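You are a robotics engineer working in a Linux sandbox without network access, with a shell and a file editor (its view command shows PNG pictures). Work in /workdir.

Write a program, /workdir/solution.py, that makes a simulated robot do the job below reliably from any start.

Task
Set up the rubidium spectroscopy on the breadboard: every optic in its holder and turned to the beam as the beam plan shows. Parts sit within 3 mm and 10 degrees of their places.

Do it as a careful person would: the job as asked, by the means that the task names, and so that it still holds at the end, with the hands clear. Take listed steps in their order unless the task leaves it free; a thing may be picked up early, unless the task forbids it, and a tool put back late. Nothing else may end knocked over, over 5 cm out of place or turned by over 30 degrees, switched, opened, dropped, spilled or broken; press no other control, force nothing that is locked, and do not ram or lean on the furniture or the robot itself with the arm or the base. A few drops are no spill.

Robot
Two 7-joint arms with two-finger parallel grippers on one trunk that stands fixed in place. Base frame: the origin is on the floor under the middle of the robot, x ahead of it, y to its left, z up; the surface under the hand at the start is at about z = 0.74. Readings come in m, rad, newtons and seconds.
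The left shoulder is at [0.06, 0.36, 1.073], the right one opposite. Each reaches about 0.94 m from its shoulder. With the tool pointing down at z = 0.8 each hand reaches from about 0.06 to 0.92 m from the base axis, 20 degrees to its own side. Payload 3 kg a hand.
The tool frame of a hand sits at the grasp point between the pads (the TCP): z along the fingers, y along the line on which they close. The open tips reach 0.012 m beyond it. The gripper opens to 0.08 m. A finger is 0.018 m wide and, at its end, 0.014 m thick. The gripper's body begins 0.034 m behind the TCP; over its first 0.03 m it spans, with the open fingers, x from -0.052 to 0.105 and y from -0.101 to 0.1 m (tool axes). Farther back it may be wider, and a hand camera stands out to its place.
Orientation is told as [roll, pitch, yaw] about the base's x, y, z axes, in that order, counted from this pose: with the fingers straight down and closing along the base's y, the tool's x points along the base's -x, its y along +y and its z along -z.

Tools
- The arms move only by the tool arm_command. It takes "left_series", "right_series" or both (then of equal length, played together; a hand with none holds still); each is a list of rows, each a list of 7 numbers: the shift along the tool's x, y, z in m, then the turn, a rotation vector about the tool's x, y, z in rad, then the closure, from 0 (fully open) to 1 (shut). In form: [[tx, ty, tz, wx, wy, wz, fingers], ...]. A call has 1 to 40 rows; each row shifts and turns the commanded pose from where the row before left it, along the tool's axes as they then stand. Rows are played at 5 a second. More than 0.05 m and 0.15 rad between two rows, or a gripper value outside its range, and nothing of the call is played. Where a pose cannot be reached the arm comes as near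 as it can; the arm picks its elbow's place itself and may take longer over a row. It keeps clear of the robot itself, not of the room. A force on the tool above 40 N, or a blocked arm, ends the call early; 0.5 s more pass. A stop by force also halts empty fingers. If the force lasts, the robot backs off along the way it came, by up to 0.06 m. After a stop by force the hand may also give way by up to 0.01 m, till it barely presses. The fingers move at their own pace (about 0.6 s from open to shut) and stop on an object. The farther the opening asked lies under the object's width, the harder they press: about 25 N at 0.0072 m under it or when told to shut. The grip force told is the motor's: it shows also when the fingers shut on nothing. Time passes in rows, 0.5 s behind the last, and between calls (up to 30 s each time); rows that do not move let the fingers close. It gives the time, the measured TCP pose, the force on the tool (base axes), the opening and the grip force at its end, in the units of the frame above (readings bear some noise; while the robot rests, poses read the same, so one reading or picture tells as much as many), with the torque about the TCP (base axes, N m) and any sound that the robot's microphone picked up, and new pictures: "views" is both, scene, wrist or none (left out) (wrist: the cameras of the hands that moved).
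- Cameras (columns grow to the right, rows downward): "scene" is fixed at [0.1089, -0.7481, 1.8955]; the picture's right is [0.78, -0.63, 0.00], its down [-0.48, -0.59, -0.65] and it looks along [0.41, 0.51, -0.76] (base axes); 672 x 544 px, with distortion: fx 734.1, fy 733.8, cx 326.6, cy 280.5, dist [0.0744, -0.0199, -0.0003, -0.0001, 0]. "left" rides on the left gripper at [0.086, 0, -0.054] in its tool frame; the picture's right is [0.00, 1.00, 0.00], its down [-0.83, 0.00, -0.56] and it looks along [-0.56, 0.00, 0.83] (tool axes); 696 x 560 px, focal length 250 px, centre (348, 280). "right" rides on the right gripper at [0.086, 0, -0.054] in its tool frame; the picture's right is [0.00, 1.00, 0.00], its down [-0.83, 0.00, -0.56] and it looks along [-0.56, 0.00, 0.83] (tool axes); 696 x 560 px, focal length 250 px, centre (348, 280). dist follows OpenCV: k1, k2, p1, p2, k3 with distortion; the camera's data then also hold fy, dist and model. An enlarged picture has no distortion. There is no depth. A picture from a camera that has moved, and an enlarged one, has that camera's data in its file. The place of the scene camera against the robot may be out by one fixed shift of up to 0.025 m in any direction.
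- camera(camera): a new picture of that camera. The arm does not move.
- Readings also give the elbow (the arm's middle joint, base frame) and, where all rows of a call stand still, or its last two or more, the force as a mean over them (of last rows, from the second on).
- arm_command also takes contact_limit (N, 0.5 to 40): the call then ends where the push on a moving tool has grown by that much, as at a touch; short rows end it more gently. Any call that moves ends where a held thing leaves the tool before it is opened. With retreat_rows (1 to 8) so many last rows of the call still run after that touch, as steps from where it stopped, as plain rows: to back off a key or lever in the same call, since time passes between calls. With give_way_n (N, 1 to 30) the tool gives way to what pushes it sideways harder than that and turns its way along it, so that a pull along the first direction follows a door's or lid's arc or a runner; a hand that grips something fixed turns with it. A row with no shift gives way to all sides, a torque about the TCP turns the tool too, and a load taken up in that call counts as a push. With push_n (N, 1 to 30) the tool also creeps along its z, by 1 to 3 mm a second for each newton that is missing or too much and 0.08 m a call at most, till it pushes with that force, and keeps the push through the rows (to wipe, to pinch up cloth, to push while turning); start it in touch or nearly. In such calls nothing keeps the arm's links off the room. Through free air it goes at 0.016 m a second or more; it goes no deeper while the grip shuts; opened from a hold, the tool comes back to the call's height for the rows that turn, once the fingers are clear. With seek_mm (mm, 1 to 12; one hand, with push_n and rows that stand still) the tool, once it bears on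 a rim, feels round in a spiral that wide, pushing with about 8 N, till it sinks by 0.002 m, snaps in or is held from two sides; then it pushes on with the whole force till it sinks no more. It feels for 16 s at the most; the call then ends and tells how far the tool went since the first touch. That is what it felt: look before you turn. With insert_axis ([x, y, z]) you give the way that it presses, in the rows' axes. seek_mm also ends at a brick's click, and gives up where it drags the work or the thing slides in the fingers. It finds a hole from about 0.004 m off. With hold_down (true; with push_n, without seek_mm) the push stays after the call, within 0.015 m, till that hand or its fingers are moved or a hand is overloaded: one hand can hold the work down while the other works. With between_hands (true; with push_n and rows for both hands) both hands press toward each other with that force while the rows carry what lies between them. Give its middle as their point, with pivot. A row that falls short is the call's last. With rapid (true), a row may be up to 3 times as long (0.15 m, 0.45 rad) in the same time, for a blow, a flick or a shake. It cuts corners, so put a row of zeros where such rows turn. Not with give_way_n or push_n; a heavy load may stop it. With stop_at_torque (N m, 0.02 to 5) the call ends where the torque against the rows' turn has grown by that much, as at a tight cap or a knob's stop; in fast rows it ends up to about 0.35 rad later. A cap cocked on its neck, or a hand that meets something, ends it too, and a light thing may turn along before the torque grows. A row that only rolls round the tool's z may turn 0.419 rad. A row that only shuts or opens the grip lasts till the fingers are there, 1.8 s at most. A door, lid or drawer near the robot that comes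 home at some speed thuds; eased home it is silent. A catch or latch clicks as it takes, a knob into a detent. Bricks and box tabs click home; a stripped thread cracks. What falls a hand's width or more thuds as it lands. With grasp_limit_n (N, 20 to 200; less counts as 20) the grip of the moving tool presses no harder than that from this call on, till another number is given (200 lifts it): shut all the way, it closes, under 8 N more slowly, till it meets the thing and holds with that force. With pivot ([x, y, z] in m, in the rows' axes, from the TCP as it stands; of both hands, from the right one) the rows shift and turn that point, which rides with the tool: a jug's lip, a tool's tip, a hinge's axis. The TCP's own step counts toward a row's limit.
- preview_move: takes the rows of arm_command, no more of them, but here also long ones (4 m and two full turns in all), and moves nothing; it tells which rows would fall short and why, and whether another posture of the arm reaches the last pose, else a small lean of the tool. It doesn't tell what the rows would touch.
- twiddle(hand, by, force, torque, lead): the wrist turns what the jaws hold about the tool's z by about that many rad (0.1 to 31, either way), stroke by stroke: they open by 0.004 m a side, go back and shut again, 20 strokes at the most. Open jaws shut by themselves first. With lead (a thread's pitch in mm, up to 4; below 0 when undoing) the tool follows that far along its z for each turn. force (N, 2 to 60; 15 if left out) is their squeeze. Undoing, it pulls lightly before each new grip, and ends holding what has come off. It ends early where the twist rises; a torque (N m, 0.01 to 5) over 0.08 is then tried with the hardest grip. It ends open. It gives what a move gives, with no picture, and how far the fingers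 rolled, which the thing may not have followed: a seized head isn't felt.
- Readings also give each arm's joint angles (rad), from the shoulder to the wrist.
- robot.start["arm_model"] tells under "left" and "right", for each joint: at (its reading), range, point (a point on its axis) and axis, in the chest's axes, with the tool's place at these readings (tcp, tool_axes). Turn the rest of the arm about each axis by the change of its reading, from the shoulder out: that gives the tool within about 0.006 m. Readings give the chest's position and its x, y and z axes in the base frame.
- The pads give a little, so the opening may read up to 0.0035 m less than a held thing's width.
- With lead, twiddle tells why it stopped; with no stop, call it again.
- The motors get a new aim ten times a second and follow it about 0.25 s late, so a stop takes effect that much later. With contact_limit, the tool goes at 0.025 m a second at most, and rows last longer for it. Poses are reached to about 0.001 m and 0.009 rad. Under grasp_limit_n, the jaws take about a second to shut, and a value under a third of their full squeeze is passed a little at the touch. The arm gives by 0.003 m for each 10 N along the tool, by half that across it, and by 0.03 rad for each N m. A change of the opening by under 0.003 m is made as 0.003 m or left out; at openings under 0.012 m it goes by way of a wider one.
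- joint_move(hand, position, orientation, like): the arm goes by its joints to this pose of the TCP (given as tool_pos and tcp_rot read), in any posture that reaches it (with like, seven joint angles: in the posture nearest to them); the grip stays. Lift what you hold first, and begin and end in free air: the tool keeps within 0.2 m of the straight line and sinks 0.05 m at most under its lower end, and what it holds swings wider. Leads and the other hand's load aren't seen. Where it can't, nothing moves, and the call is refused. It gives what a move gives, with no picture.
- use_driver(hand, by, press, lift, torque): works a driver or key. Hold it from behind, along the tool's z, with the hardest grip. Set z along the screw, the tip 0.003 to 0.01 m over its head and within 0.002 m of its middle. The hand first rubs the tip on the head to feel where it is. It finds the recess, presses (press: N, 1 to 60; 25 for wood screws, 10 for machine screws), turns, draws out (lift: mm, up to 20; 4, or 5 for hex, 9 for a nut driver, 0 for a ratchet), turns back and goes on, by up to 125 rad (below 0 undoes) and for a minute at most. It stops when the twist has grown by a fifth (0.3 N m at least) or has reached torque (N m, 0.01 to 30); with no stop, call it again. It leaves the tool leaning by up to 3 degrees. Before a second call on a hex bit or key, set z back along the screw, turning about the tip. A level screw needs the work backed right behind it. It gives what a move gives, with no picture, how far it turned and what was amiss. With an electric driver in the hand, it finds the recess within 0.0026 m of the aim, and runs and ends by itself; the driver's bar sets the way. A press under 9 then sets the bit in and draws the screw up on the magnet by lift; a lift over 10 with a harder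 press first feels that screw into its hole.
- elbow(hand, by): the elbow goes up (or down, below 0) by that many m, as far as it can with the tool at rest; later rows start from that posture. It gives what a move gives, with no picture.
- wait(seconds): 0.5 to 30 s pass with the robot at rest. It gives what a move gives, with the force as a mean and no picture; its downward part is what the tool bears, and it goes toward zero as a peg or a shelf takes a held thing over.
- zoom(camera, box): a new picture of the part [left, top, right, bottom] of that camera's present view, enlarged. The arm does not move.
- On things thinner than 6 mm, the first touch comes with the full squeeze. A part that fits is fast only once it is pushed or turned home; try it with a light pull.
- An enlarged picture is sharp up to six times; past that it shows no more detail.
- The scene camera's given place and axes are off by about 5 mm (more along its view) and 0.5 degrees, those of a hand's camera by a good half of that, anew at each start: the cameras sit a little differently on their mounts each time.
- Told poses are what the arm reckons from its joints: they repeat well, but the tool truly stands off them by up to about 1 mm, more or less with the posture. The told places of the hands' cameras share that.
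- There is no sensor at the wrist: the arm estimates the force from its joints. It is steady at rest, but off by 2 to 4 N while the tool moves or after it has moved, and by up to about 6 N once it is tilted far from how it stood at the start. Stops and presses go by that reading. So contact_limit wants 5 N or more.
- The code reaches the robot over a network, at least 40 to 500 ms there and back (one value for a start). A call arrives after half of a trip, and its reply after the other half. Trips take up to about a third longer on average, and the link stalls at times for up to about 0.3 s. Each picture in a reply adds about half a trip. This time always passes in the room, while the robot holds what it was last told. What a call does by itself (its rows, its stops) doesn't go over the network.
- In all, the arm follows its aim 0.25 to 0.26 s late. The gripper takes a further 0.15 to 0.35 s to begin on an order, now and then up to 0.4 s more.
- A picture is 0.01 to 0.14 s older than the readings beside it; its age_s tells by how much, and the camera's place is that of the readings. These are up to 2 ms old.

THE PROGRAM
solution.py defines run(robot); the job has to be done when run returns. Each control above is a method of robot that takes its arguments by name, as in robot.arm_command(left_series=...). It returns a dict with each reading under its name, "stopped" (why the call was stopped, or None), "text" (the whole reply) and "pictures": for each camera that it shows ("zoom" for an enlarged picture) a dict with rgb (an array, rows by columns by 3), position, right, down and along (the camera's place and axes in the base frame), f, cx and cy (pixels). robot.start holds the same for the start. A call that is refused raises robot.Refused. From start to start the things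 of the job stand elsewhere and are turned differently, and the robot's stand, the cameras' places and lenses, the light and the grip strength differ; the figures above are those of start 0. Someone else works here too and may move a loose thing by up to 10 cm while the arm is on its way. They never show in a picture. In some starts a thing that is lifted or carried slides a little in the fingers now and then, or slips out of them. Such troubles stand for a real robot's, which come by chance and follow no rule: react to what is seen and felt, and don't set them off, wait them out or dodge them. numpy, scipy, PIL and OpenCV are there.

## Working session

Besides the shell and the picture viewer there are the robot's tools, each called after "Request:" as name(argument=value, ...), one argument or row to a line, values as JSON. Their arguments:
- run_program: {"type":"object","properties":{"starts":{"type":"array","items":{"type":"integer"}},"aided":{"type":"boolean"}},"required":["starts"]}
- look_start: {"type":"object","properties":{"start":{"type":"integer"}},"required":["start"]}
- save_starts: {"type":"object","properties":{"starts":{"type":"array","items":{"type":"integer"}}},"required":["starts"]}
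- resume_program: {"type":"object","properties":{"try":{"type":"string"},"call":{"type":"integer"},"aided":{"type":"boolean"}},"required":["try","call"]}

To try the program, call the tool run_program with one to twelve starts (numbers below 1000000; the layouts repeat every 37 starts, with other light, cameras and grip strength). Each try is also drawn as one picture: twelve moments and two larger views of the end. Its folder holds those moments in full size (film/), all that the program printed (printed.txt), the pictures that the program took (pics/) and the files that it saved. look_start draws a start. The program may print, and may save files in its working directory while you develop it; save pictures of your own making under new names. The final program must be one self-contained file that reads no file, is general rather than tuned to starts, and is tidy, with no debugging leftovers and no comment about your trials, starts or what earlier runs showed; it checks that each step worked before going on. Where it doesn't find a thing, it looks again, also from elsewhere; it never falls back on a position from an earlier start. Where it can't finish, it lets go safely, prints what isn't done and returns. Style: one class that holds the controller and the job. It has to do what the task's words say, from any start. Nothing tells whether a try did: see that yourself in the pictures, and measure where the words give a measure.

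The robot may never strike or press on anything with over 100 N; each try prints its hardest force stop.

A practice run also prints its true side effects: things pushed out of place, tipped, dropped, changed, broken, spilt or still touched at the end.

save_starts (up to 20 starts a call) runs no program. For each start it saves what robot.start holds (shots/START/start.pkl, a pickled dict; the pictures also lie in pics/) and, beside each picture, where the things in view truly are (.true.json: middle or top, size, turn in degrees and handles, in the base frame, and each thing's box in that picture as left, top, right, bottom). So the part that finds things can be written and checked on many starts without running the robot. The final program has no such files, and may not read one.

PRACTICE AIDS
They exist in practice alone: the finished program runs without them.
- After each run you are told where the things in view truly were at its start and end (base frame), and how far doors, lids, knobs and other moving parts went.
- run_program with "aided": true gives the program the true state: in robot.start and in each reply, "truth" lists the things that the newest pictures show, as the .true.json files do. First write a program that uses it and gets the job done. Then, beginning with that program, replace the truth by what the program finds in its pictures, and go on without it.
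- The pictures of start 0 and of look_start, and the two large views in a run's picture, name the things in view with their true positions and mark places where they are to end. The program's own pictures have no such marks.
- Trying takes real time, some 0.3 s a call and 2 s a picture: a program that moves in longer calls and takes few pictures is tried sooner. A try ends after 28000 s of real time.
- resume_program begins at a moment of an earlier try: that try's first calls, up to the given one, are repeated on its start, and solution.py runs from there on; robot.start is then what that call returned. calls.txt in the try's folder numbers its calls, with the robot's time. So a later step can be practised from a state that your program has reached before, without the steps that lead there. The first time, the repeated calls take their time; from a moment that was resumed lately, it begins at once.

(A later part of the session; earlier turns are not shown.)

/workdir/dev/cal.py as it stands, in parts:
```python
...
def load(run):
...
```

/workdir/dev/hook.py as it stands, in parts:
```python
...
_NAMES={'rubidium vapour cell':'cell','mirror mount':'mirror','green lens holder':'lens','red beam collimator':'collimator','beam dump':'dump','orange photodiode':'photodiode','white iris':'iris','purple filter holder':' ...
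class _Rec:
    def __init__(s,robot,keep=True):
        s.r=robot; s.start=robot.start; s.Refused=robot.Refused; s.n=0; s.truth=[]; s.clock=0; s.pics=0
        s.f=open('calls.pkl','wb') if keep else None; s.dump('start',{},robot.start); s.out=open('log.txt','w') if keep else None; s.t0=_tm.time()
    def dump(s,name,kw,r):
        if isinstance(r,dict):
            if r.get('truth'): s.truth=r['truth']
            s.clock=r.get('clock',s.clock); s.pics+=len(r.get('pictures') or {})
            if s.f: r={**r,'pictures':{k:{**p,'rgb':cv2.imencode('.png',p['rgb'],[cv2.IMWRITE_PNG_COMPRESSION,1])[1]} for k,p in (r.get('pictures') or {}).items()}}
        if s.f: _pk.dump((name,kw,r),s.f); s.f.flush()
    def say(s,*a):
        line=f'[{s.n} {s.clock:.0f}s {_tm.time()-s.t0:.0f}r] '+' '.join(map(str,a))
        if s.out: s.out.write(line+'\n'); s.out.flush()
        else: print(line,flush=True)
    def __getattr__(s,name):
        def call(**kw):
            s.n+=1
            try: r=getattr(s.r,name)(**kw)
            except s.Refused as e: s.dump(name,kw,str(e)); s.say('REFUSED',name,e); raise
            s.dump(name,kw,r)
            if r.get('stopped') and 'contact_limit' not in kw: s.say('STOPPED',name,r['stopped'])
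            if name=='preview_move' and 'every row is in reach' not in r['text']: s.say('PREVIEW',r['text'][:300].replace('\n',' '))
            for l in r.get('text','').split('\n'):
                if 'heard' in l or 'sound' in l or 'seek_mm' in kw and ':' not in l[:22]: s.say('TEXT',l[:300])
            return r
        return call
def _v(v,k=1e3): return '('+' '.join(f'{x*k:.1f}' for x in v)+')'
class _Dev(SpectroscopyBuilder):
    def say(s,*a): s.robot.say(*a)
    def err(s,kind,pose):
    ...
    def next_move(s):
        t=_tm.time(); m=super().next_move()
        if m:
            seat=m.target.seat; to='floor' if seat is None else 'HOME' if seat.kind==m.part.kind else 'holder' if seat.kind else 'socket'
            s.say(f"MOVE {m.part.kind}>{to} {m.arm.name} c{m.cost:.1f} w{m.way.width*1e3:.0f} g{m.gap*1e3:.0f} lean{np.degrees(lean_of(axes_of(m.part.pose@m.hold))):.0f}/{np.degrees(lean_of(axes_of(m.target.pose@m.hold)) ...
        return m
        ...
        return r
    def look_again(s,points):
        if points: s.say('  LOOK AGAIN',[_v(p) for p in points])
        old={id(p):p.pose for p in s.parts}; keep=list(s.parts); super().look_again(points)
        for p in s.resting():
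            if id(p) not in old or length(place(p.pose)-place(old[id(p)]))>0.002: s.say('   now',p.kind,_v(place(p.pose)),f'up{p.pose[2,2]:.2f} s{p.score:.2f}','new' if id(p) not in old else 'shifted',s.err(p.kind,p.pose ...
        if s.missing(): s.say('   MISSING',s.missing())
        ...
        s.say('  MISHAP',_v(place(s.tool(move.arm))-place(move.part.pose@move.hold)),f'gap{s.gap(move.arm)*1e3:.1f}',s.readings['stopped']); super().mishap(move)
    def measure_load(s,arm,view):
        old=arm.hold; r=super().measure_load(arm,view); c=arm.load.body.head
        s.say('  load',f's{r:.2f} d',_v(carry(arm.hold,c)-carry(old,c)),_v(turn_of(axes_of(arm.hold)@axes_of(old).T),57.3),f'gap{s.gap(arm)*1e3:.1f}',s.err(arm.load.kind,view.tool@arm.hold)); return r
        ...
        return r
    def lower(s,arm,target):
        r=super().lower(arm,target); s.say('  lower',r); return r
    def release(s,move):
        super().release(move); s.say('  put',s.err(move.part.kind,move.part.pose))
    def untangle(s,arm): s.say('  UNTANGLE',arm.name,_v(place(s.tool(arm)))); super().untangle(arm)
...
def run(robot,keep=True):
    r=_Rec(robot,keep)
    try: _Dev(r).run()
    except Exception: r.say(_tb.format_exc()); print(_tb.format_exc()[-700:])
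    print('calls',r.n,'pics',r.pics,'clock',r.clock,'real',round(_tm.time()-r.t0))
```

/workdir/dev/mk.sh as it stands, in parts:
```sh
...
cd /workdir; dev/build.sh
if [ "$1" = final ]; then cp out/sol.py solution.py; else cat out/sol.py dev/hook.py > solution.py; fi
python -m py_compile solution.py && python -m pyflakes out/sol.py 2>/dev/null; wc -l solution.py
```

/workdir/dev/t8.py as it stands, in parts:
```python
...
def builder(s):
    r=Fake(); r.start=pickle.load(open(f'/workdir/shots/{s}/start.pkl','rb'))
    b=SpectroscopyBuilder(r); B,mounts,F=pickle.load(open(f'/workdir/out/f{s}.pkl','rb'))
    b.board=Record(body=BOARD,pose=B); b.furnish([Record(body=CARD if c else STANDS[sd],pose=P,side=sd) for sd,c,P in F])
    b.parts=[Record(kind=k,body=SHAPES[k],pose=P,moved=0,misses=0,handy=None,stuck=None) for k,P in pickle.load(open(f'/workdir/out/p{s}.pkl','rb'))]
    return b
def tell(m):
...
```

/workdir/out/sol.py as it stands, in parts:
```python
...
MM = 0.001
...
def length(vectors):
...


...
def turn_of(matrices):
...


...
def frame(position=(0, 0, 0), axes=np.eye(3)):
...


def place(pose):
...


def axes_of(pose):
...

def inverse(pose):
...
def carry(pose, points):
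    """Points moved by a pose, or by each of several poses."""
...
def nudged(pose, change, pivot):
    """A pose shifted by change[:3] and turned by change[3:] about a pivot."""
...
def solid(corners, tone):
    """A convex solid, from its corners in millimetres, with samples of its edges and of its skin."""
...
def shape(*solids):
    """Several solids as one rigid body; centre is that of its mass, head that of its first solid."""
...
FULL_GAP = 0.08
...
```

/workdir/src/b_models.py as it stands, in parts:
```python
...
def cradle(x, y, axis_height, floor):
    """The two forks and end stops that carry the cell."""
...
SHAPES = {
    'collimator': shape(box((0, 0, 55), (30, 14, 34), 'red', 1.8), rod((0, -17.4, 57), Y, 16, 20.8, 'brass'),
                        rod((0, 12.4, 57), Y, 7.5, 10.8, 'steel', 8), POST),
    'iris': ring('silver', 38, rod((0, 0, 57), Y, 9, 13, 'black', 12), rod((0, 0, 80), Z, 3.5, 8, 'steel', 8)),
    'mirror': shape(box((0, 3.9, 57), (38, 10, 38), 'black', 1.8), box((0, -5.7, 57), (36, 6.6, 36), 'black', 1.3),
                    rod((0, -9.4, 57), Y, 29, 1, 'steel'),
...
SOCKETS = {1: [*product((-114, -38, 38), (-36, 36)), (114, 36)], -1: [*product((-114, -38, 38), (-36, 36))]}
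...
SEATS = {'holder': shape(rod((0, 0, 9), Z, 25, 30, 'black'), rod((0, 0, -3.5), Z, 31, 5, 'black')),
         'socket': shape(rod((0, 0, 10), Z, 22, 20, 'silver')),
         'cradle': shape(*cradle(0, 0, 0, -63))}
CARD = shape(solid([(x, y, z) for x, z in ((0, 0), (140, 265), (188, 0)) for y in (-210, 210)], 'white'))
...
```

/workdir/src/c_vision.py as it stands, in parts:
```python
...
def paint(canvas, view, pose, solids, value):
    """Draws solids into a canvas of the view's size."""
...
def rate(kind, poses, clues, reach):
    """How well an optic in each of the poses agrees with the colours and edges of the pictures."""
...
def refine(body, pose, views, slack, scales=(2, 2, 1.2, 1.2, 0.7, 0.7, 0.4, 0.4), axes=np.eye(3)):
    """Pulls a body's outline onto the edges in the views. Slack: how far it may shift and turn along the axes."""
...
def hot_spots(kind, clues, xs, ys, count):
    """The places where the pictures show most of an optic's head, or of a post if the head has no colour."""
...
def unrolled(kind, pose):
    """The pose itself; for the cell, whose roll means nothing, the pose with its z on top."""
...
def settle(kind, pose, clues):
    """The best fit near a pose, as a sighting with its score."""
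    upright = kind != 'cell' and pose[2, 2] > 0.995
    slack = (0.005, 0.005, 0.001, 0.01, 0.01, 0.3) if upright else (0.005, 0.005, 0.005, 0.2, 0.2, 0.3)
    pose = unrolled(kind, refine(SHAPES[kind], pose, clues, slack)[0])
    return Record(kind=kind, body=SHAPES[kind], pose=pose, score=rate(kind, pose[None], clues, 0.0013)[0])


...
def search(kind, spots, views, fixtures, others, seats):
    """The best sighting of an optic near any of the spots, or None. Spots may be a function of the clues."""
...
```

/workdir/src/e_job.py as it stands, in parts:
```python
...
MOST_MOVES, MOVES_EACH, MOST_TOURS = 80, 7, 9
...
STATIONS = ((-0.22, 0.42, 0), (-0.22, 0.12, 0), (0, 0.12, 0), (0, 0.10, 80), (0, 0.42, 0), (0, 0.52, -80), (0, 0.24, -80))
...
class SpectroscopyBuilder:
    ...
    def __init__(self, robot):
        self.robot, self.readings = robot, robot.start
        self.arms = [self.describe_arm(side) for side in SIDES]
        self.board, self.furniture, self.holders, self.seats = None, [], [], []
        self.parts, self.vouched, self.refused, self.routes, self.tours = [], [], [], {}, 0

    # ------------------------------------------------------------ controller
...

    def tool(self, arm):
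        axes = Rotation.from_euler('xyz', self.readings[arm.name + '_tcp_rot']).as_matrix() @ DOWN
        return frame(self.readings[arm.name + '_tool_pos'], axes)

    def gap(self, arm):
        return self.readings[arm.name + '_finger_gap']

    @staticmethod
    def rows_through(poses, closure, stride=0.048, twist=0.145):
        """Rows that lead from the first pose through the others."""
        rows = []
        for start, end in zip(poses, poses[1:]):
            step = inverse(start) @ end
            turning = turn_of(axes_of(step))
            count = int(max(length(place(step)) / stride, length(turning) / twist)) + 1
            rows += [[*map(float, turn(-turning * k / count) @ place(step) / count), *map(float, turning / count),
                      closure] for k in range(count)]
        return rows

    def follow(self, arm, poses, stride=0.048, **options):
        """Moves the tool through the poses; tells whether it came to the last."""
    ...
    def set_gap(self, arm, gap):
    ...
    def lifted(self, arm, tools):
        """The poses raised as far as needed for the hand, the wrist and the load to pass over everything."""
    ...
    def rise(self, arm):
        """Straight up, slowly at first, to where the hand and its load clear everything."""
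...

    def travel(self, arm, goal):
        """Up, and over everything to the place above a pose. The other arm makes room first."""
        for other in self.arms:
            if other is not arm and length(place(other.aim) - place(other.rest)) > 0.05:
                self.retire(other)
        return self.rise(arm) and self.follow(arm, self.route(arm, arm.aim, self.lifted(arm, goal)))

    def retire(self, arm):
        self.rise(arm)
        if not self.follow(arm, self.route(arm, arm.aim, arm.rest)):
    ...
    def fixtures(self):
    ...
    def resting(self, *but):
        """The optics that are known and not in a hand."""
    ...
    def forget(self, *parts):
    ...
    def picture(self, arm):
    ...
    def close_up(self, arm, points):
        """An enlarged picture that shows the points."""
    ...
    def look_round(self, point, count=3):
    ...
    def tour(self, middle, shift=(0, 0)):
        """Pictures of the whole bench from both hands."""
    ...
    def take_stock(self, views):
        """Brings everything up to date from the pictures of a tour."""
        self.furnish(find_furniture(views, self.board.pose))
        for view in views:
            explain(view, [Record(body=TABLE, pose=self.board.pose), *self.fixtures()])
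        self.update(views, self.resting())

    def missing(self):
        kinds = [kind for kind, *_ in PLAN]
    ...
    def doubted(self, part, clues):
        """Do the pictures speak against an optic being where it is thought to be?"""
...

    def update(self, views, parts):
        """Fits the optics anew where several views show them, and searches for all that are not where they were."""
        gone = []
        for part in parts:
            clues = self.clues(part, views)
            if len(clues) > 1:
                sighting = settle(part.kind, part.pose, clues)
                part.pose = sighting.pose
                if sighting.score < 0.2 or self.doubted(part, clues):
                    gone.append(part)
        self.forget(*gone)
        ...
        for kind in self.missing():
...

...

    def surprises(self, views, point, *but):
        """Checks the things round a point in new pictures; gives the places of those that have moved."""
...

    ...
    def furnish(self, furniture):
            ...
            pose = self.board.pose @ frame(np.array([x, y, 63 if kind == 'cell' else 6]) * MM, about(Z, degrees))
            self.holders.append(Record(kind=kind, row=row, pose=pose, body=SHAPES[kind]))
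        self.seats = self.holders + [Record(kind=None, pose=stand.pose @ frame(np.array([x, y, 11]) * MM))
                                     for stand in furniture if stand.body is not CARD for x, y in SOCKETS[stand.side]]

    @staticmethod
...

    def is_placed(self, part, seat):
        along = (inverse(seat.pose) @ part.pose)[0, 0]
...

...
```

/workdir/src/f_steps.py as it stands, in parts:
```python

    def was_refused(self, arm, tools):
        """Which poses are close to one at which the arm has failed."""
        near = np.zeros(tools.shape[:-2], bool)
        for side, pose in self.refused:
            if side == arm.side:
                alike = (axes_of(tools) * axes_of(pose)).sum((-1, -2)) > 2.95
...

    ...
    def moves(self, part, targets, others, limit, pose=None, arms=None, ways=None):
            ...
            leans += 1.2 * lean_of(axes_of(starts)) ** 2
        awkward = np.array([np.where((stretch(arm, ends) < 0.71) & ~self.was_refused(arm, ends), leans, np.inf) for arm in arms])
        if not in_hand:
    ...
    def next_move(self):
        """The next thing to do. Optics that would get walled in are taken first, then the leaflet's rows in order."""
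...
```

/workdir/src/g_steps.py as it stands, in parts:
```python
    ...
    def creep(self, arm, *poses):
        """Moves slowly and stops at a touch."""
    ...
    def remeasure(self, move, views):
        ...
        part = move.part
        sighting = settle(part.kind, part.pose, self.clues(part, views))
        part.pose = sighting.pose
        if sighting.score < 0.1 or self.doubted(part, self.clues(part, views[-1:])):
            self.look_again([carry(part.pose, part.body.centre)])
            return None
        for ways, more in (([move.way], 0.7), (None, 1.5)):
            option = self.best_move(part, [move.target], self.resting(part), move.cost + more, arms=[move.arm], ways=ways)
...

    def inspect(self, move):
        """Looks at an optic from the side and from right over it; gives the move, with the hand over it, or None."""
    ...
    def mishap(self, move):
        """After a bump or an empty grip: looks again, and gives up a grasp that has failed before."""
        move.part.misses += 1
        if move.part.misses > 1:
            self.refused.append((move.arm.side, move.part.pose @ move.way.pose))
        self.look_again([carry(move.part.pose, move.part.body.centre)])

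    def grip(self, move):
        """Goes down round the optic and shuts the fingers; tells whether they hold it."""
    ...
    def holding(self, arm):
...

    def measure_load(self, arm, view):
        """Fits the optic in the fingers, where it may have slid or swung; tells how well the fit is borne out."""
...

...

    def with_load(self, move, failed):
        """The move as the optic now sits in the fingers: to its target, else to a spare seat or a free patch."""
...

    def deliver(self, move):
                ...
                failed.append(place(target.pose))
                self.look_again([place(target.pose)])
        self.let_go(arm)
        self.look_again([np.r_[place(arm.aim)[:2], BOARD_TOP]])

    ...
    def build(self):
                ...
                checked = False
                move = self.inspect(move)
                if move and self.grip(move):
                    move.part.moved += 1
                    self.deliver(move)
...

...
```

```bash
cd /workdir && cp -r src out/src_v1 && python - <<'E'
import re
def sub(f,a,b):
    s=open(f).read(); assert s.count(a)==1,(f,a,s.count(a)); open(f,'w').write(s.replace(a,b))
c,e,f,g='src/c_vision.py','src/e_job.py','src/f_steps.py','src/g_steps.py'
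sub(c,'''    """The best fit near a pose, as a sighting with its score."""''','''    """The best fit near a pose, as a sighting with its score and the share of its outline that edges support."""''')
sub(c,'''    pose = unrolled(kind, refine(SHAPES[kind], pose, clues, slack)[0])
    return Record(kind=kind, body=SHAPES[kind], pose=pose, score=rate(kind, pose[None], clues, 0.0013)[0])''',
'''    pose, support = refine(SHAPES[kind], pose, clues, slack)
    pose = unrolled(kind, pose)
    return Record(kind=kind, body=SHAPES[kind], pose=pose, support=support,
                  score=rate(kind, pose[None], clues, 0.0013)[0])''')
sub(e,'''        self.parts, self.vouched, self.refused, self.routes, self.tours = [], [], [], {}, 0
''','''        self.parts, self.vouched, self.routes, self.tours = [], [], {}, 0
        self.failed, self.refused = [], []
''')
sub(e,'''            self.rise(arm)
            self.set_gap(arm, FULL_GAP)
            for x, y, yaw in STATIONS:''','''            self.free_hand(arm)
            for x, y, yaw in STATIONS:''')
sub(e,'''    def travel(self, arm, goal):''','''    def free_hand(self, arm):
        """Rises, and opens the fingers wide unless they hold something."""
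        self.rise(arm)
        if arm.closure > 0 and not arm.load:
            self.set_gap(arm, FULL_GAP)

    def travel(self, arm, goal):''')
sub(e,'''        self.update(views, self.resting())

    def missing(self):''','''        self.update(views, place(self.board.pose), 2.0)

    def missing(self):''')
s=open(e).read()
a=s.index('    def update(self, views, parts):'); b=s.index('    def surprises(')
s=s[:a]+'''    def refit(self, part, views):
        """Fits an optic anew to the views; tells whether they bear it out."""
        clues = self.clues(part, views)
        sighting = settle(part.kind, part.pose, clues)
        there = sighting.score + sighting.support > 0.33 and not self.doubted(sighting, clues)
        if there:
            part.pose = sighting.pose
        return there

    def update(self, views, point, radius):
        """Fits the optics round a point anew, checks the others and searches for all that are not where they were."""
        gone = []
        for part in self.resting():
            centre, clues = carry(part.pose, part.body.centre), self.clues(part, views)
            if len(clues) > 1 and (not self.refit(part, views) if length((centre - point)[:2]) < radius
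                                   else self.doubted(part, clues)):
                gone.append(part)
        self.forget(*gone)
        xs = self.board.pose[0, 3] + np.arange(-0.22, 0.36, 0.004)
        ys = self.board.pose[1, 3] + np.arange(-0.62, 0.62, 0.004)
        for kind in self.missing():
            count = {'mirror': 5, 'dump': 8, 'iris': 10}.get(kind, 3)
            known = [carry(part.pose, part.body.head) for part in gone if part.kind == kind]
            sighting = search(kind, lambda clues: [*known, *hot_spots(kind, clues, xs, ys, count)], views,
                              self.fixtures(), self.resting(), self.seats)
            if sighting and sighting.score > 0.2:
                sighting.moved, sighting.handy, sighting.stuck = 0, None, None
                self.parts.append(sighting)

    def look_again(self, points, everywhere=False):
        """Looks for the missing and the doubted optics round the points, then if need be on the whole bench."""
        for point in points:
            self.update(self.look_round(point, 4), point, 0.13)
        for again in (False, True):
            if (self.missing() or (everywhere and not again)) and self.tours < MOST_TOURS:
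                self.take_stock(self.tour(place(self.board.pose), (-0.06, 0.05) if self.tours % 2 else (0, 0)))
        self.vouched = [part for part in self.resting()
                        if any(length(carry(part.pose, part.body.centre) - point) < 0.03 for point in points)]

'''+s[b:]
open(e,'w').write(s)
sub(e,'''            self.holders.append(Record(kind=kind, row=row, pose=pose, body=SHAPES[kind]))
        self.seats = self.holders + [Record(kind=None, pose=stand.pose @ frame(np.array([x, y, 11]) * MM))
                                     for stand in furniture if stand.body is not CARD for x, y in SOCKETS[stand.side]]
''','''            self.holders.append(Record(kind=kind, row=row, pose=pose, body=SHAPES[kind],
                                       form=SEATS['cradle' if kind == 'cell' else 'holder']))
        sockets = [Record(kind=None, pose=stand.pose @ frame(np.array([x, y, 11]) * MM), form=SEATS['socket'])
                   for stand in furniture if stand.body is not CARD for x, y in SOCKETS[stand.side]]
        self.seats = self.holders + sockets
''')
sub(f,'''    def was_refused(self, arm, tools):
        """Which poses are close to one at which the arm has failed."""
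        near = np.zeros(tools.shape[:-2], bool)
        for side, pose in self.refused:
''','''    @staticmethod
    def among(noted, arm, tools):
        """Which poses are close to one that has been noted for the arm."""
        near = np.zeros(tools.shape[:-2], bool)
        for side, pose in noted:
''')
s=open(f).read().replace('self.was_refused(arm,','self.among(self.refused, arm,'); open(f,'w').write(s)
sub(g,'''        sighting = settle(part.kind, part.pose, self.clues(part, views))
        part.pose = sighting.pose
        if sighting.score < 0.1 or self.doubted(part, self.clues(part, views[-1:])):
            self.look_again([carry(part.pose, part.body.centre)])
            return None
''','''        if not self.refit(part, views) or self.doubted(part, self.clues(part, views[-1:])):
            self.look_again([carry(part.pose, part.body.centre)])
            return None
        if any(self.is_placed(part, seat) for seat in self.holders):
            return None
''')
sub(g,'''        self.rise(arm)
        if arm.closure > 0:
            self.set_gap(arm, FULL_GAP)
        centre, grasp''','''        self.free_hand(arm)
        centre, grasp''')
sub(g,'''        """After a bump or an empty grip: looks again, and gives up a grasp that has failed before."""
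        move.part.misses += 1
        if move.part.misses > 1:
            self.refused.append((move.arm.side, move.part.pose @ move.way.pose))
        self.look_again([carry(move.part.pose, move.part.body.centre)])
''','''        """After a bump or an empty grip: looks again, and all over the bench if this grasp has failed before."""
        self.look_again([carry(move.part.pose, move.part.body.centre)],
                        self.among(self.failed, move.arm, move.part.pose @ move.way.pose))

    def take(self, planned):
        """Inspects and grips an optic; gives the move as made, or None. A grasp that fails twice is given up."""
        grasp = planned.part.pose @ planned.way.pose
        move = self.inspect(planned)
        if move and self.grip(move):
            return move
        (self.refused if self.among(self.failed, planned.arm, grasp) else self.failed).append((planned.arm.side, grasp))
        return None
''')
s=open(g).read()
a=s.index('    def measure_load('); b=s.index('    def with_load(')
s=s[:a]+'''    def measure_load(self, arm, view, seat=None):
        """Fits the optic in the fingers, where it may have slid or swung; tells how well the fit is borne out."""
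        body, pose, axes = arm.load.body, view.tool @ arm.hold, axes_of(view.tool)
        view = Record(**{**vars(view), 'open': view.past_hand.copy()})
        if seat and seat.kind != 'cell':
            paint(view.open, view, seat.pose, seat.form.solids, 0)
        fits = [refine(body, pose, [view], (0.002, 0.0005, 0.001, 0.02, 0.06, 0.03), axes=axes)]
        for x, z, swung in product((-0.005, 0, 0.005), (0, 0.005, 0.01), (-0.2, 0, 0.2)):
            start = nudged(pose, np.r_[axes @ (x, 0, z), axes[:, 1] * swung], place(view.tool))
            fitted, support = refine(body, start, [view], (0.004, 0.0005, 0.004, 0.02, 0.2, 0.03), axes=axes)
            fits.append((fitted, support - 0.04))
        fitted, support = max(fits, key=lambda fit: fit[1])
        arm.hold = inverse(view.tool) @ fitted
        return support

    def seat_view(self, arm, seat):
        """An enlarged picture of the load and its seat."""
        rim = carry(seat.pose, seat.form.corners[seat.form.corners[:, 2] > -0.02])
        return self.close_up(arm, np.r_[rim, carry(arm.aim @ arm.hold, arm.load.body.corners)])

    def sight_seat(self, arm, target):
        """The target's pose as a picture of the load over its seat shows it."""
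        seat, view = target.seat, self.seat_view(arm, target.seat)
        self.measure_load(arm, view)
        slack = 0.0015 if seat.kind else 0.003
        fitted, support = refine(seat.form, seat.pose, [view], (slack, slack, 0.0002, 0.001, 0.001, 0.01))
        return fitted @ inverse(seat.pose) @ target.pose if support > 0.3 else target.pose

    def push_home(self, arm, goal, rim, may_feel):
        """Goes slowly past the seat's rim and on to its bottom; a post that stops on the rim feels its way in."""
        arm.aim = self.tool(arm)
        self.creep(arm, frame(Z * (arm.aim[2, 3] - goal[2, 3])) @ goal, frame(Z * (rim + 0.004)) @ goal)
        past = not self.readings['stopped'] and self.follow(arm, [frame(Z * (rim - 0.006)) @ goal], 0.0015,
                                                            contact_limit=10)
        if not past and may_feel and self.holding(arm) and abs(arm.aim[2, 3] - goal[2, 3] - rim) < 0.006:
            self.follow(arm, [arm.aim] * 2, push_n=10, seek_mm=4, insert_axis=[float(v) for v in -arm.aim[2, :3]])
            arm.aim = self.tool(arm)
        left = arm.aim[2, 3] - goal[2, 3]
        if 0.001 < left < rim - 0.004 and self.holding(arm):
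            self.follow(arm, [frame(-Z * (left + 0.002)) @ arm.aim], 0.003, contact_limit=10)

    def lower(self, arm, target):
        """Lowers the load into a seat or onto a top; tells whether it got all the way."""
        goal, seat = target.pose @ inverse(arm.hold), target.seat
        if seat is None:
            self.creep(arm, self.lifted(arm, goal), frame(-Z * MM) @ goal)
            return self.holding(arm) and self.tool(arm)[2, 3] - goal[2, 3] < 0.004
        rim = seat.form.corners[:, 2].max() - arm.load.body.corners[:, 2].min()
        hover = frame(Z * (rim + 0.01))
        if not self.creep(arm, self.lifted(arm, goal), hover @ goal):
            return False
        for _ in range(3):
            sighted = self.sight_seat(arm, target)
            goal = sighted @ inverse(arm.hold)
            self.push_home(arm, goal, rim, seat.kind != 'cell')
            if not self.holding(arm):
                break
            self.measure_load(arm, self.seat_view(arm, seat), seat)
            off = inverse(sighted) @ self.tool(arm) @ arm.hold
            if abs(off[2, 3]) < 0.0025 and length(place(off)) < 0.005 and length(turn_of(axes_of(off))[1:]) < 0.08:
                return True
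            self.follow(arm, [frame(Z * (place(hover @ goal) - place(arm.aim))) @ arm.aim], 0.006)
        return False

    def release(self, move):
        """Opens the fingers, rises and looks at what was put down."""
        arm, part = move.arm, move.part
        arm.load, part.pose, self.vouched = None, unrolled(part.kind, move.target.pose), []
        self.set_gap(arm, move.gap)
        self.free_hand(arm)
        seen = Record(**vars(part))
        self.parts = [*self.resting(part), seen]
        there = self.refit(seen, [self.picture(arm)])
        shift = length(carry(seen.pose, part.body.corners) - carry(part.pose, part.body.corners)).max()
        seen.pose = part.pose
        if not there or shift > 0.004:
            self.look_again([carry(part.pose, part.body.centre)])

'''+s[b:]
open(g,'w').write(s)
sub(g,'''        seen = Record(**vars(part))
        self.parts = [*self.resting(part), seen]
        there = self.refit(seen, [self.picture(arm)])
        shift = length(carry(seen.pose, part.body.corners) - carry(part.pose, part.body.corners)).max()
        seen.pose = part.pose
''','''        meant, there = part.pose, self.refit(part, [self.picture(arm)])
        shift = length(carry(part.pose, part.body.corners) - carry(meant, part.body.corners)).max()
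        part.pose = meant
''')
sub(g,'''                self.look_again([place(target.pose)])
''','''                self.look_again([place(target.pose)], len(failed) == 2)
''')
sub(g,'''        self.update(views, self.resting())
        self.look_again([])''','''        self.update(views, place(self.board.pose), 0.25)
        self.look_again([])''')
sub(g,'''                move = self.inspect(move)
                if move and self.grip(move):
''','''                move = self.take(move)
                if move:
''')
sub('src/b_models.py',"'cradle': shape(*cradle(0, 0, 0, -63))}","'cradle': shape(*[solid(one.corners[:, [1, 0, 2]] / MM, one.tone) for one in cradle(0, 0, 0, -63)])}")
h='dev/hook.py'
sub(h,"            s.n+=1\n","            s.n+=1\n            if s.f and _tm.time()-s.t0>_LIMIT: raise _Watch()\n")
sub(h,"class _Rec:","_LIMIT=2400\nclass _Watch(Exception): pass\nclass _Rec:")
sub(h,"""    def look_again(s,points):
        if points: s.say('  LOOK AGAIN',[_v(p) for p in points])""","""    def refit(s,part,views):
        g=settle(part.kind,part.pose,s.clues(part,views)); r=super().refit(part,views)
        if not r or g.score+g.support<0.45: s.say('  WEAK' if r else '  GONE',part.kind,len(views),f'sc{g.score:.2f} sup{g.support:.2f}',s.err(part.kind,part.pose))
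        return r
    def look_again(s,points,everywhere=False):
        if points: s.say('  LOOK AGAIN',[_v(p) for p in points],everywhere)""")
sub(h,"super().look_again(points)","super().look_again(points,everywhere)")
sub(h,"""    def measure_load(s,arm,view):
        old=arm.hold; r=super().measure_load(arm,view);""","""    def measure_load(s,arm,view,seat=None):
        old=arm.hold; r=super().measure_load(arm,view,seat);""")
sub(h,"""    def lower(s,arm,target):""","""    def follow(s,arm,poses,stride=0.048,**kw):
        r=super().follow(arm,poses,stride,**kw)
        if 'seek_mm' in kw: s.say('  SEEK',_v(place(s.tool(arm))-place(poses[-1])),str(s.readings['stopped'])[28:70])
        return r
    def push_home(s,arm,goal,rim,feel):
        super().push_home(arm,goal,rim,feel); s.say('  home',_v(place(s.tool(arm))-place(goal)),'F',s.readings[arm.name+'_contact_force'])
    def lower(s,arm,target):""")
sub(h,"r=super().lower(arm,target); s.say('  lower',r); return r","r=super().lower(arm,target)\n        if not r: s.say('  LOWER FAILED')\n        return r")
sub(h,"if 'heard' in l or 'sound' in l or 'seek_mm' in kw and ':' not in l[:22]:","if 'heard' in l or 'sound' in l:")
sub(h,"            seat=m.target.seat; to=","            s.count=getattr(s,'count',0)+1\n            if s.count>36: raise _Watch()\n            seat=m.target.seat; to=")
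E
dev/mk.sh; sed -i 's/moved=0,misses=0,/moved=0,/' dev/t8.py; /usr/bin/time -v python dev/t8.py 6 2>&1 | egrep "left|Maximum res|Elapsed"
```

```text
1830 solution.py
```

```bash
cd /workdir && cat > dev/ed.py <<'E'
c,d,e,f,g,h=['/workdir/'+x for x in ('src/c_vision.py','src/d_grasp.py','src/e_job.py','src/f_steps.py','src/g_steps.py','dev/hook.py')]
a_,b_='/workdir/src/a_geometry.py','/workdir/src/b_models.py'
def sub(f,a,b):
    s=open(f).read(); assert s.count(a)==1,(f,a,s.count(a)); open(f,'w').write(s.replace(a,b))
def between(f,a,b,new):
    s=open(f).read(); assert s.count(a)==1,(a,s.count(a)); i=s.index(a); j=s.index(b,i+1) if b else len(s); open(f,'w').write(s[:i]+new+s[j:])
E
cd dev && python - <<'E'
from ed import *
between(e,"    @staticmethod\n    def sits_in","    def is_placed",'''    @staticmethod
    def is_level(kind, pose):
        return abs(pose[2, 0]) < 0.07 if kind == 'cell' else pose[2, 2] > 0.99

    def sits_in(self, part, seat):
        return length(place(part.pose) - place(seat.pose)) < 0.003 and self.is_level(part.kind, part.pose)

''')
sub(g,'''            off = inverse(sighted) @ self.tool(arm) @ arm.hold
            if abs(off[2, 3]) < 0.0025 and length(place(off)) < 0.005 and length(turn_of(axes_of(off))[1:]) < 0.08:
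''','''            pose = self.tool(arm) @ arm.hold
            off = place(pose) - place(sighted)
            if abs(off[2]) < 0.0025 and length(off) < 0.006 and self.is_level(arm.load.kind, pose):
''')
sub(h,"'real',round(_tm.time()-r.t0))","'real',round(_tm.time()-r.t0),'MB',__import__('resource').getrusage(0).ru_maxrss//1024)")
E
cd ..; dev/mk.sh; python - <<'E'
import sys; sys.path[:0]=['dev']; sys.argv=['x']
import resource
from t8 import *
b=builder(6); t=time.time()
for k in range(4):
    m=b.next_move(); print(tell(m)); m.part.pose=m.target.pose
print(time.time()-t,resource.getrusage(0).ru_maxrss//1024)
E
free -m
```

```text
1832 solution.py
lens>socket:r1.9(w38 l29/60)
cell>floor:l3.1(w69 l15/15)
mirr>socket:l0.1
phot>socket:l2.4(w32 l32/60)
36.686238050460815 207
               total        used        free      shared  buff/cache   available
Mem:            3984         342        3440          13         425        3642
Swap:              0           0           0
```

Request:
run_program(
  starts=[1,2,4,6],
  aided=true,
)

```text
start 1: the program ran to its end; ended at 1563 s after 741 calls; force stops 0; side effects: none; picture: runs/013_start1/film.png
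truly, at the start (base frame, m): rubidium vapour cell middle [0.674, -0.133, 0.765], turned -39.0 degrees; blue waveplate middle [0.574, 0.171, 0.789], turned -37.0 degrees; mirror mount middle [0.553, 0.058, 0.791], turned -49.0 degrees; orange photodiode middle [0.448, -0.022, 0.785], turned -150.0 degrees; white iris middle [0.624, -0.008, 0.791], turned 39.0 degrees; mirror mount middle [0.66, 0.051, 0.791], turned 57.0 degrees; purple filter holder middle [0.529, -0.013, 0.79], turned -96.0 degrees; splitter cube middle [0.435, 0.114, 0.773], turned -121.0 degrees; green lens holder middle [0.473, -0.263, 0.791], turned 107.0 degrees; mirror mount middle [0.756, -0.34, 0.778], turned 23.0 degrees; red beam collimator middle [0.384, -0.466, 0.776], turned 152.0 degrees; yellow waveplate middle [0.611, -0.547, 0.778], turned 45.0 degrees; mirror mount middle [0.58, -0.234, 0.791], turned -22.0 degrees; beam dump middle [0.608, -0.386, 0.785], turned -148.0 degrees; post stand middle [0.554, 0.233, 0.755], turned -95.0 degrees; post stand middle [0.556, -0.444, 0.755], turned -91.0 degrees
truly, at the end (base frame, m): rubidium vapour cell middle [0.585, -0.098, 0.816], turned 90.0 degrees; blue waveplate middle [0.585, 0.035, 0.797], turned 0.0 degrees; mirror mount middle [0.502, -0.019, 0.797], turned 45.0 degrees; orange photodiode middle [0.507, -0.194, 0.804], turned -180.0 degrees; white iris middle [0.68, 0.025, 0.797], turned 0.0 degrees; mirror mount middle [0.686, 0.101, 0.797], turned -45.0 degrees; purple filter holder middle [0.585, -0.22, 0.796], turned -180.0 degrees; splitter cube middle [0.585, -0.025, 0.792], turned -90.0 degrees; green lens holder middle [0.456, -0.485, 0.778], turned -18.0 degrees; mirror mount middle [0.585, -0.283, 0.797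], turned -180.0 degrees; red beam collimator middle [0.68, -0.085, 0.795], turned 180.0 degrees; yellow waveplate middle [0.585, -0.17, 0.797], turned -179.0 degrees; mirror mount middle [0.579, 0.101, 0.797], turned 45.0 degrees; beam dump middle [0.642, -0.025, 0.793], turned -91.0 degrees; post stand middle [0.556, -0.444, 0.755], turned -91.0 degrees
Not in place: lens
calls 741 pics 246 clock 1562.6 real 2182 MB 545

start 2: the program ran to its end; ended at 737 s after 436 calls; force stops 0; side effects: none; picture: runs/013_start2/film.png
truly, at the start (base frame, m): rubidium vapour cell middle [0.412, -0.481, 0.752], turned 122.0 degrees; blue waveplate middle [0.519, 0.415, 0.778], turned -179.0 degrees; mirror mount middle [0.653, 0.121, 0.791], turned -39.0 degrees; orange photodiode middle [0.412, 0.155, 0.785], turned -39.0 degrees; white iris middle [0.616, 0.041, 0.791], turned -173.0 degrees; mirror mount middle [0.56, 0.115, 0.791], turned 75.0 degrees; purple filter holder middle [0.619, -0.091, 0.79], turned 83.0 degrees; splitter cube middle [0.727, 0.186, 0.773], turned 171.0 degrees; green lens holder middle [0.649, -0.245, 0.791], turned 34.0 degrees; mirror mount middle [0.577, -0.201, 0.791], turned -114.0 degrees; red beam collimator middle [0.59, -0.497, 0.776], turned 63.0 degrees; yellow waveplate middle [0.625, -0.005, 0.791], turned -176.0 degrees; mirror mount middle [0.748, -0.258, 0.778], turned -138.0 degrees; beam dump middle [0.42, -0.391, 0.785], turned 22.0 degrees; post stand middle [0.575, 0.282, 0.755], turned -90.0 degrees; post stand middle [0.557, -0.363, 0.755], turned -90.0 degrees
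truly, at the end (base frame, m): rubidium vapour cell middle [0.585, -0.047, 0.816], turned 90.0 degrees; blue waveplate middle [0.585, 0.085, 0.797], turned -180.0 degrees; mirror mount middle [0.686, 0.151, 0.797], turned -45.0 degrees; orange photodiode middle [0.507, -0.144, 0.804], turned 180.0 degrees; white iris middle [0.68, 0.075, 0.797], turned -179.0 degrees; mirror mount middle [0.579, 0.151, 0.797], turned 44.0 degrees; purple filter holder middle [0.585, -0.17, 0.796], turned 180.0 degrees; splitter cube middle [0.585, 0.025, 0.792], turned 90.0 degrees; green lens holder middle [0.507, -0.06, 0.797], turned 0.0 degrees; mirror mount middle [0.585, -0.233, 0.797], turned 180.0 degrees; red beam collimator middle [0.68, -0.035, 0.795], turned 180.0 degrees; yellow waveplate middle [0.585, -0.12, 0.797], turned -180.0 degrees; mirror mount middle [0.501, 0.031, 0.797], turned 45.0 degrees; beam dump middle [0.642, 0.025, 0.793], turned -90.0 degrees
All optics are in place.
calls 436 pics 129 clock 737.0 real 1099 MB 395

start 4: the program ran to its end; ended at 912 s after 495 calls; force stops 0; side effects: none; picture: runs/013_start4/film.png
truly, at the start (base frame, m): rubidium vapour cell middle [0.522, -0.099, 0.752], turned -48.0 degrees; blue waveplate middle [0.771, 0.415, 0.789], turned 162.0 degrees; mirror mount middle [0.658, 0.293, 0.791], turned 14.0 degrees; orange photodiode middle [0.787, 0.564, 0.785], turned -16.0 degrees; white iris middle [0.611, 0.55, 0.778], turned 68.0 degrees; mirror mount middle [0.635, 0.224, 0.791], turned -168.0 degrees; purple filter holder middle [0.858, 0.532, 0.777], turned 25.0 degrees; splitter cube middle [0.783, 0.318, 0.786], turned 147.0 degrees; green lens holder middle [0.61, 0.151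, 0.791], turned 65.0 degrees; mirror mount middle [0.805, -0.31, 0.789], turned 105.0 degrees; red beam collimator middle [0.642, 0.039, 0.789], turned -149.0 degrees; yellow waveplate middle [0.505, -0.324, 0.778], turned -136.0 degrees; mirror mount middle [0.698, -0.107, 0.791], turned -126.0 degrees; beam dump middle [0.835, 0.07, 0.774], turned 168.0 degrees; post stand middle [0.722, -0.24, 0.755], turned -100.0 degrees; post stand middle [0.688, 0.432, 0.755], turned -91.0 degrees
truly, at the end (base frame, m): rubidium vapour cell middle [0.685, 0.102, 0.816], turned -90.0 degrees; blue waveplate middle [0.685, 0.235, 0.797], turned 1.0 degrees; mirror mount middle [0.785, 0.301, 0.797], turned -45.0 degrees; orange photodiode middle [0.607, 0.006, 0.804], turned 180.0 degrees; white iris middle [0.78, 0.225, 0.797], turned 0.0 degrees; mirror mount middle [0.679, 0.301, 0.797], turned 45.0 degrees; purple filter holder middle [0.685, -0.02, 0.796], turned 0.0 degrees; splitter cube middle [0.685, 0.175, 0.792], turned -91.0 degrees; green lens holder middle [0.607, 0.09, 0.797], turned -180.0 degrees; mirror mount middle [0.685, -0.083, 0.797], turned 180.0 degrees; red beam collimator middle [0.78, 0.115, 0.795], turned -179.0 degrees; yellow waveplate middle [0.685, 0.03, 0.797], turned -180.0 degrees; mirror mount middle [0.601, 0.181, 0.797], turned 46.0 degrees; beam dump middle [0.742, 0.175, 0.793], turned -89.0 degrees
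All optics are in place.
calls 495 pics 146 clock 911.7 real 1313 MB 395

start 6: the program ran to its end; ended at 1401 s after 663 calls; force stops 0; side effects: none; picture: runs/013_start6/film.png
truly, at the start (base frame, m): rubidium vapour cell middle [0.552, 0.022, 0.765], turned -70.0 degrees; blue waveplate middle [0.509, 0.504, 0.789], turned -43.0 degrees; mirror mount middle [0.599, 0.553, 0.778], turned 94.0 degrees; orange photodiode middle [0.659, 0.352, 0.756], turned -80.0 degrees; white iris middle [0.45, 0.241, 0.778], turned -120.0 degrees; mirror mount middle [0.701, 0.429, 0.789], turned -116.0 degrees; purple filter holder middle [0.56, 0.478, 0.788], turned -88.0 degrees; splitter cube middle [0.753, 0.187, 0.773], turned 168.0 degrees; green lens holder middle [0.413, 0.041, 0.746], turned -67.0 degrees; mirror mount middle [0.741, -0.077, 0.778], turned 28.0 degrees; red beam collimator middle [0.608, 0.109, 0.789], turned 138.0 degrees; yellow waveplate middle [0.547, -0.313, 0.778], turned 165.0 degrees; mirror mount middle [0.409, -0.228, 0.789], turned 31.0 degrees; beam dump middle [0.641, 0.008, 0.787], turned 43.0 degrees; post stand middle [0.579, 0.445, 0.755], turned -88.0 degrees; post stand middle [0.552, -0.202, 0.755], turned -87.0 degrees
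truly, at the end (base frame, m): rubidium vapour cell middle [0.586, 0.101, 0.816], turned -90.0 degrees; blue waveplate middle [0.585, 0.235, 0.797], turned 180.0 degrees; mirror mount middle [0.579, 0.301, 0.797], turned 45.0 degrees; orange photodiode middle [0.507, 0.006, 0.804], turned 179.0 degrees; white iris middle [0.68, 0.225, 0.797], turned 179.0 degrees; mirror mount middle [0.501, 0.181, 0.797], turned 44.0 degrees; purple filter holder middle [0.585, -0.02, 0.796], turned -180.0 degrees; splitter cube middle [0.585, 0.175, 0.792], turned -90.0 degrees; green lens holder middle [0.507, 0.09, 0.797], turned 0.0 degrees; mirror mount middle [0.686, 0.301, 0.797], turned -45.0 degrees; red beam collimator middle [0.68, 0.115, 0.795], turned -180.0 degrees; yellow waveplate middle [0.585, 0.03, 0.797], turned -179.0 degrees; mirror mount middle [0.585, -0.083, 0.797], turned 180.0 degrees; beam dump middle [0.642, 0.175, 0.793], turned -89.0 degrees; post stand middle [0.579, 0.445, 0.755], turned -88.0 degrees
All optics are in place.
calls 663 pics 200 clock 1400.9 real 1999 MB 395
```

```bash
cd /workdir && cp solution.py out/v013.py; cat > dev/lg.sh <<'E'
#!/bin/bash
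# lg.sh run : the unusual lines of a log
egrep -v "  (meas [0-9] shift .* c[0-9.]+$|load s0.[4-9]|seat|put|check .* True|grip True|home)" /workdir/runs/$1/log.txt | cut -c1-${2:-150}
E
chmod +x dev/lg.sh; dev/lg.sh 013_start1
```

```text
[30 51s 135r] STOCK board (585.6 -90.1 753.0) missing [] ['coll28', 'phot46', 'yell43', 'lens52', 'cube45', 'filt40', 'blue53', 'cell53', 'mirr50', 'm
[30 51s 146r] MOVE mirror>HOME left c0.1 w38 g53 lean0/0 from(667.7 45.9 753.1) t11
[48 120s 217r] STOPPED arm_command stopped in row 2 (left hand): it sank and bears again, or is held from two sides; the commanded pose is now the mea
[48 120s 217r]   SEEK (-1.9 0.8 -22.2) : it sank and bears again, or is held from
[53 126s 225r] MOVE iris>HOME left c0.0 w38 g52 lean0/0 from(625.1 -7.9 753.2) t0
[75 164s 267r] MOVE mirror>socket left c0.1 w38 g53 lean0/0 from(547.8 52.5 753.1) t1
[97 207s 322r] MOVE mirror>socket right c0.1 w38 g53 lean0/0 from(577.2 -241.3 753.0) t2
[120 253s 388r] MOVE collimator>HOME right c0.3 w30 g45 lean15/15 from(382.4 -470.3 740.3) t2
[142 295s 451r] MOVE dump>HOME right c0.0 w23 g38 lean0/0 from(607.1 -384.3 751.0) t1
[159 334s 502r] STOPPED arm_command stopped in row 2 (right hand): it sank and bears again, or is held from two sides; the commanded pose is now the m
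[159 334s 502r]   SEEK (1.2 1.6 -22.4) ): it sank and bears again, or is held fro
[164 341s 513r] MOVE cube>HOME left c1.7 w34 g42 lean0/0 from(435.5 113.8 740.8) t1
[172 359s 532r]   GONE cube 2 sc-0.07 sup0.39 ERR(-21.7 44.9 14.1) y66 t0/109
[172 359s 532r]   LOOK AGAIN ['(435.3 113.9 783.2)'] False
[181 373s 547r]   GONE cube 4 sc-0.54 sup0.14 ERR(-21.7 44.9 14.1) y66 t0/109
[181 373s 550r]    now cube (488.1 65.0 771.7) up-0.34 s0.50 new ERR(-0.1 -0.4 0.3) y-1 t110/109
[181 373s 550r]   meas 2 shift (0.0 0.0 0.0) ERR(-21.7 44.9 14.1) y66 t0/109 NONE
[181 373s 580r] MOVE photodiode>socket left c0.0 w32 g47 lean0/0 from(448.6 -23.0 740.4) t30
[204 444s 683r] MOVE cube>floor right c4.1 w34 g49 lean10/14 from(488.1 65.0 771.7) t27
[224 514s 762r] MOVE mirror>socket right c0.1 w38 g53 lean0/0 from(760.0 -348.0 740.0) t6
[231 534s 783r]   DOUBT cube 1 0.08 ERR(-2.3 -0.0 -0.6) y0 t106/109
[231 534s 783r]   LOOK AGAIN ['(671.9 -266.2 770.0)'] False
[240 546s 799r]    now cube (646.3 -238.3 784.4) up-0.33 s0.50 shifted ERR(0.4 -0.7 0.4) y-1 t109/109
[240 546s 806r] MOVE mirror>socket right c0.1 w38 g53 lean0/0 from(759.8 -348.0 739.7) t8
[263 600s 882r] MOVE cube>socket right c4.1 w34 g49 lean49/60 from(646.3 -238.3 784.4) t4
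[287 648s 948r] MOVE cube>HOME right c1.7 w34 g42 lean0/0 from(595.1 -408.6 751.0) t2
[309 690s 1000r] MOVE cell>HOME right c0.8 w25 g51 lean16/15 from(674.7 -132.7 765.6) t0
[324 726s 1043r]   touch (1.2 -0.4 0.6) F [-3.4, 3.2, -0.1] stopped in row 4 (right hand): the force
[328 732s 1050r] MOVE cell>HOME right c0.0 w25 g40 lean0/0 from(465.8 -620.1 752.4) t1
[350 771s 1101r] MOVE mirror>HOME left c0.1 w38 g53 lean0/0 from(513.3 200.4 751.0) t0
[373 815s 1159r] MOVE blue waveplate>HOME left c0.0 w38 g52 lean0/0 from(574.2 171.1 751.1) t0
[395 852s 1212r] MOVE yellow waveplate>HOME right c0.0 w38 g52 lean0/0 from(612.0 -547.1 740.4) t0
[408 880s 1247r]   DOUBT lens 1 -0.02 ERR(36.3 10.6 45.2) y-61 t0/91
[408 880s 1247r]   LOOK AGAIN ['(473.3 -263.5 802.8)'] False
[416 893s 1270r]   GONE lens 4 sc-0.21 sup0.19 ERR(36.3 10.6 45.2) y-61 t0/91
[416 893s 1271r]    now lens (454.0 -239.7 745.2) up0.01 s0.47 new ERR(3.4 -1.0 -0.5) y-10 t90/91
[428 915s 1368r] MOVE lens>floor right c2.7 w38 g52 lean1/0 from(454.0 -239.7 745.2) t62
[447 982s 1435r] MOVE lens>socket right c1.8 w38 g52 lean30/60 from(492.6 -543.4 746.3) t1
[466 1026s 1492r] STOPPED arm_command stopped in row 2 (right hand): it sank and bears again, or is held from two sides; the commanded pose is now the
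[466 1026s 1492r]   SEEK (4.4 3.1 -21.5) ): it sank and bears again, or is held fro
[472 1039s 1512r] STOPPED arm_command stopped in row 2 (right hand): it sank and bears again, or is held from two sides; the commanded pose is now the
[472 1039s 1512r]   SEEK (5.0 1.2 -20.6) ): it sank and bears again, or is held fro
[478 1052s 1534r] STOPPED arm_command stopped in row 2 (right hand): it sank and bears again, or is held from two sides; the commanded pose is now the
[478 1052s 1534r]   SEEK (5.2 0.6 -19.9) ): it sank and bears again, or is held fro
[480 1054s 1539r]   LOWER FAILED
[480 1054s 1539r]   LOOK AGAIN ['(594.4 -480.6 751.0)'] False
[503 1094s 1603r]   LOOK AGAIN ['(442.4 -479.2 800.4)'] False
[511 1105s 1617r]   GONE lens 4 sc-0.02 sup0.22 ERR(-13.6 5.8 10.8) y-13 t0/54
[541 1158s 1686r] STOCK board (585.6 -90.1 753.0) missing ['lens'] ['coll28', 'phot46', 'yell43', 'filt40', 'blue53', 'cell53', 'mirr50', 'mirr50', 'm
[571 1220s 1758r] STOCK board (585.6 -90.1 753.0) missing ['lens'] ['coll28', 'phot46', 'yell43', 'filt40', 'blue53', 'cell53', 'mirr50', 'mirr50', 'm
[571 1220s 1758r]    MISSING ['lens']
[571 1220s 1762r] MOVE filter>HOME right c0.1 w36 g51 lean0/0 from(530.1 -13.6 753.5) t4
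[593 1271s 1819r] MOVE mirror>HOME right c0.1 w38 g53 lean0/0 from(519.0 -480.2 750.8) t1
[615 1310s 1872r] MOVE mirror>HOME left c0.1 w38 g53 lean0/0 from(437.9 208.3 750.9) t0
[633 1350s 1926r] STOPPED arm_command stopped in row 2 (left hand): it sank and bears again, or is held from two sides; the commanded pose is now the 
[633 1350s 1926r]   SEEK (-1.0 0.8 -22.7) : it sank and bears again, or is held from
[638 1357s 1937r] MOVE photodiode>HOME left c0.0 w32 g47 lean0/0 from(519.9 273.1 751.4) t2
[709 1485s 2099r] STOCK board (585.6 -90.1 753.0) missing ['lens'] ['coll28', 'phot46', 'yell43', 'filt40', 'blue53', 'cell53', 'mirr50', 'mirr50', 'm
[739 1548s 2173r] STOCK board (585.6 -90.1 753.0) missing ['lens'] ['coll28', 'phot46', 'yell43', 'filt40', 'blue53', 'cell53', 'mirr50', 'mirr50', 'm
[739 1548s 2173r]    MISSING ['lens']
```

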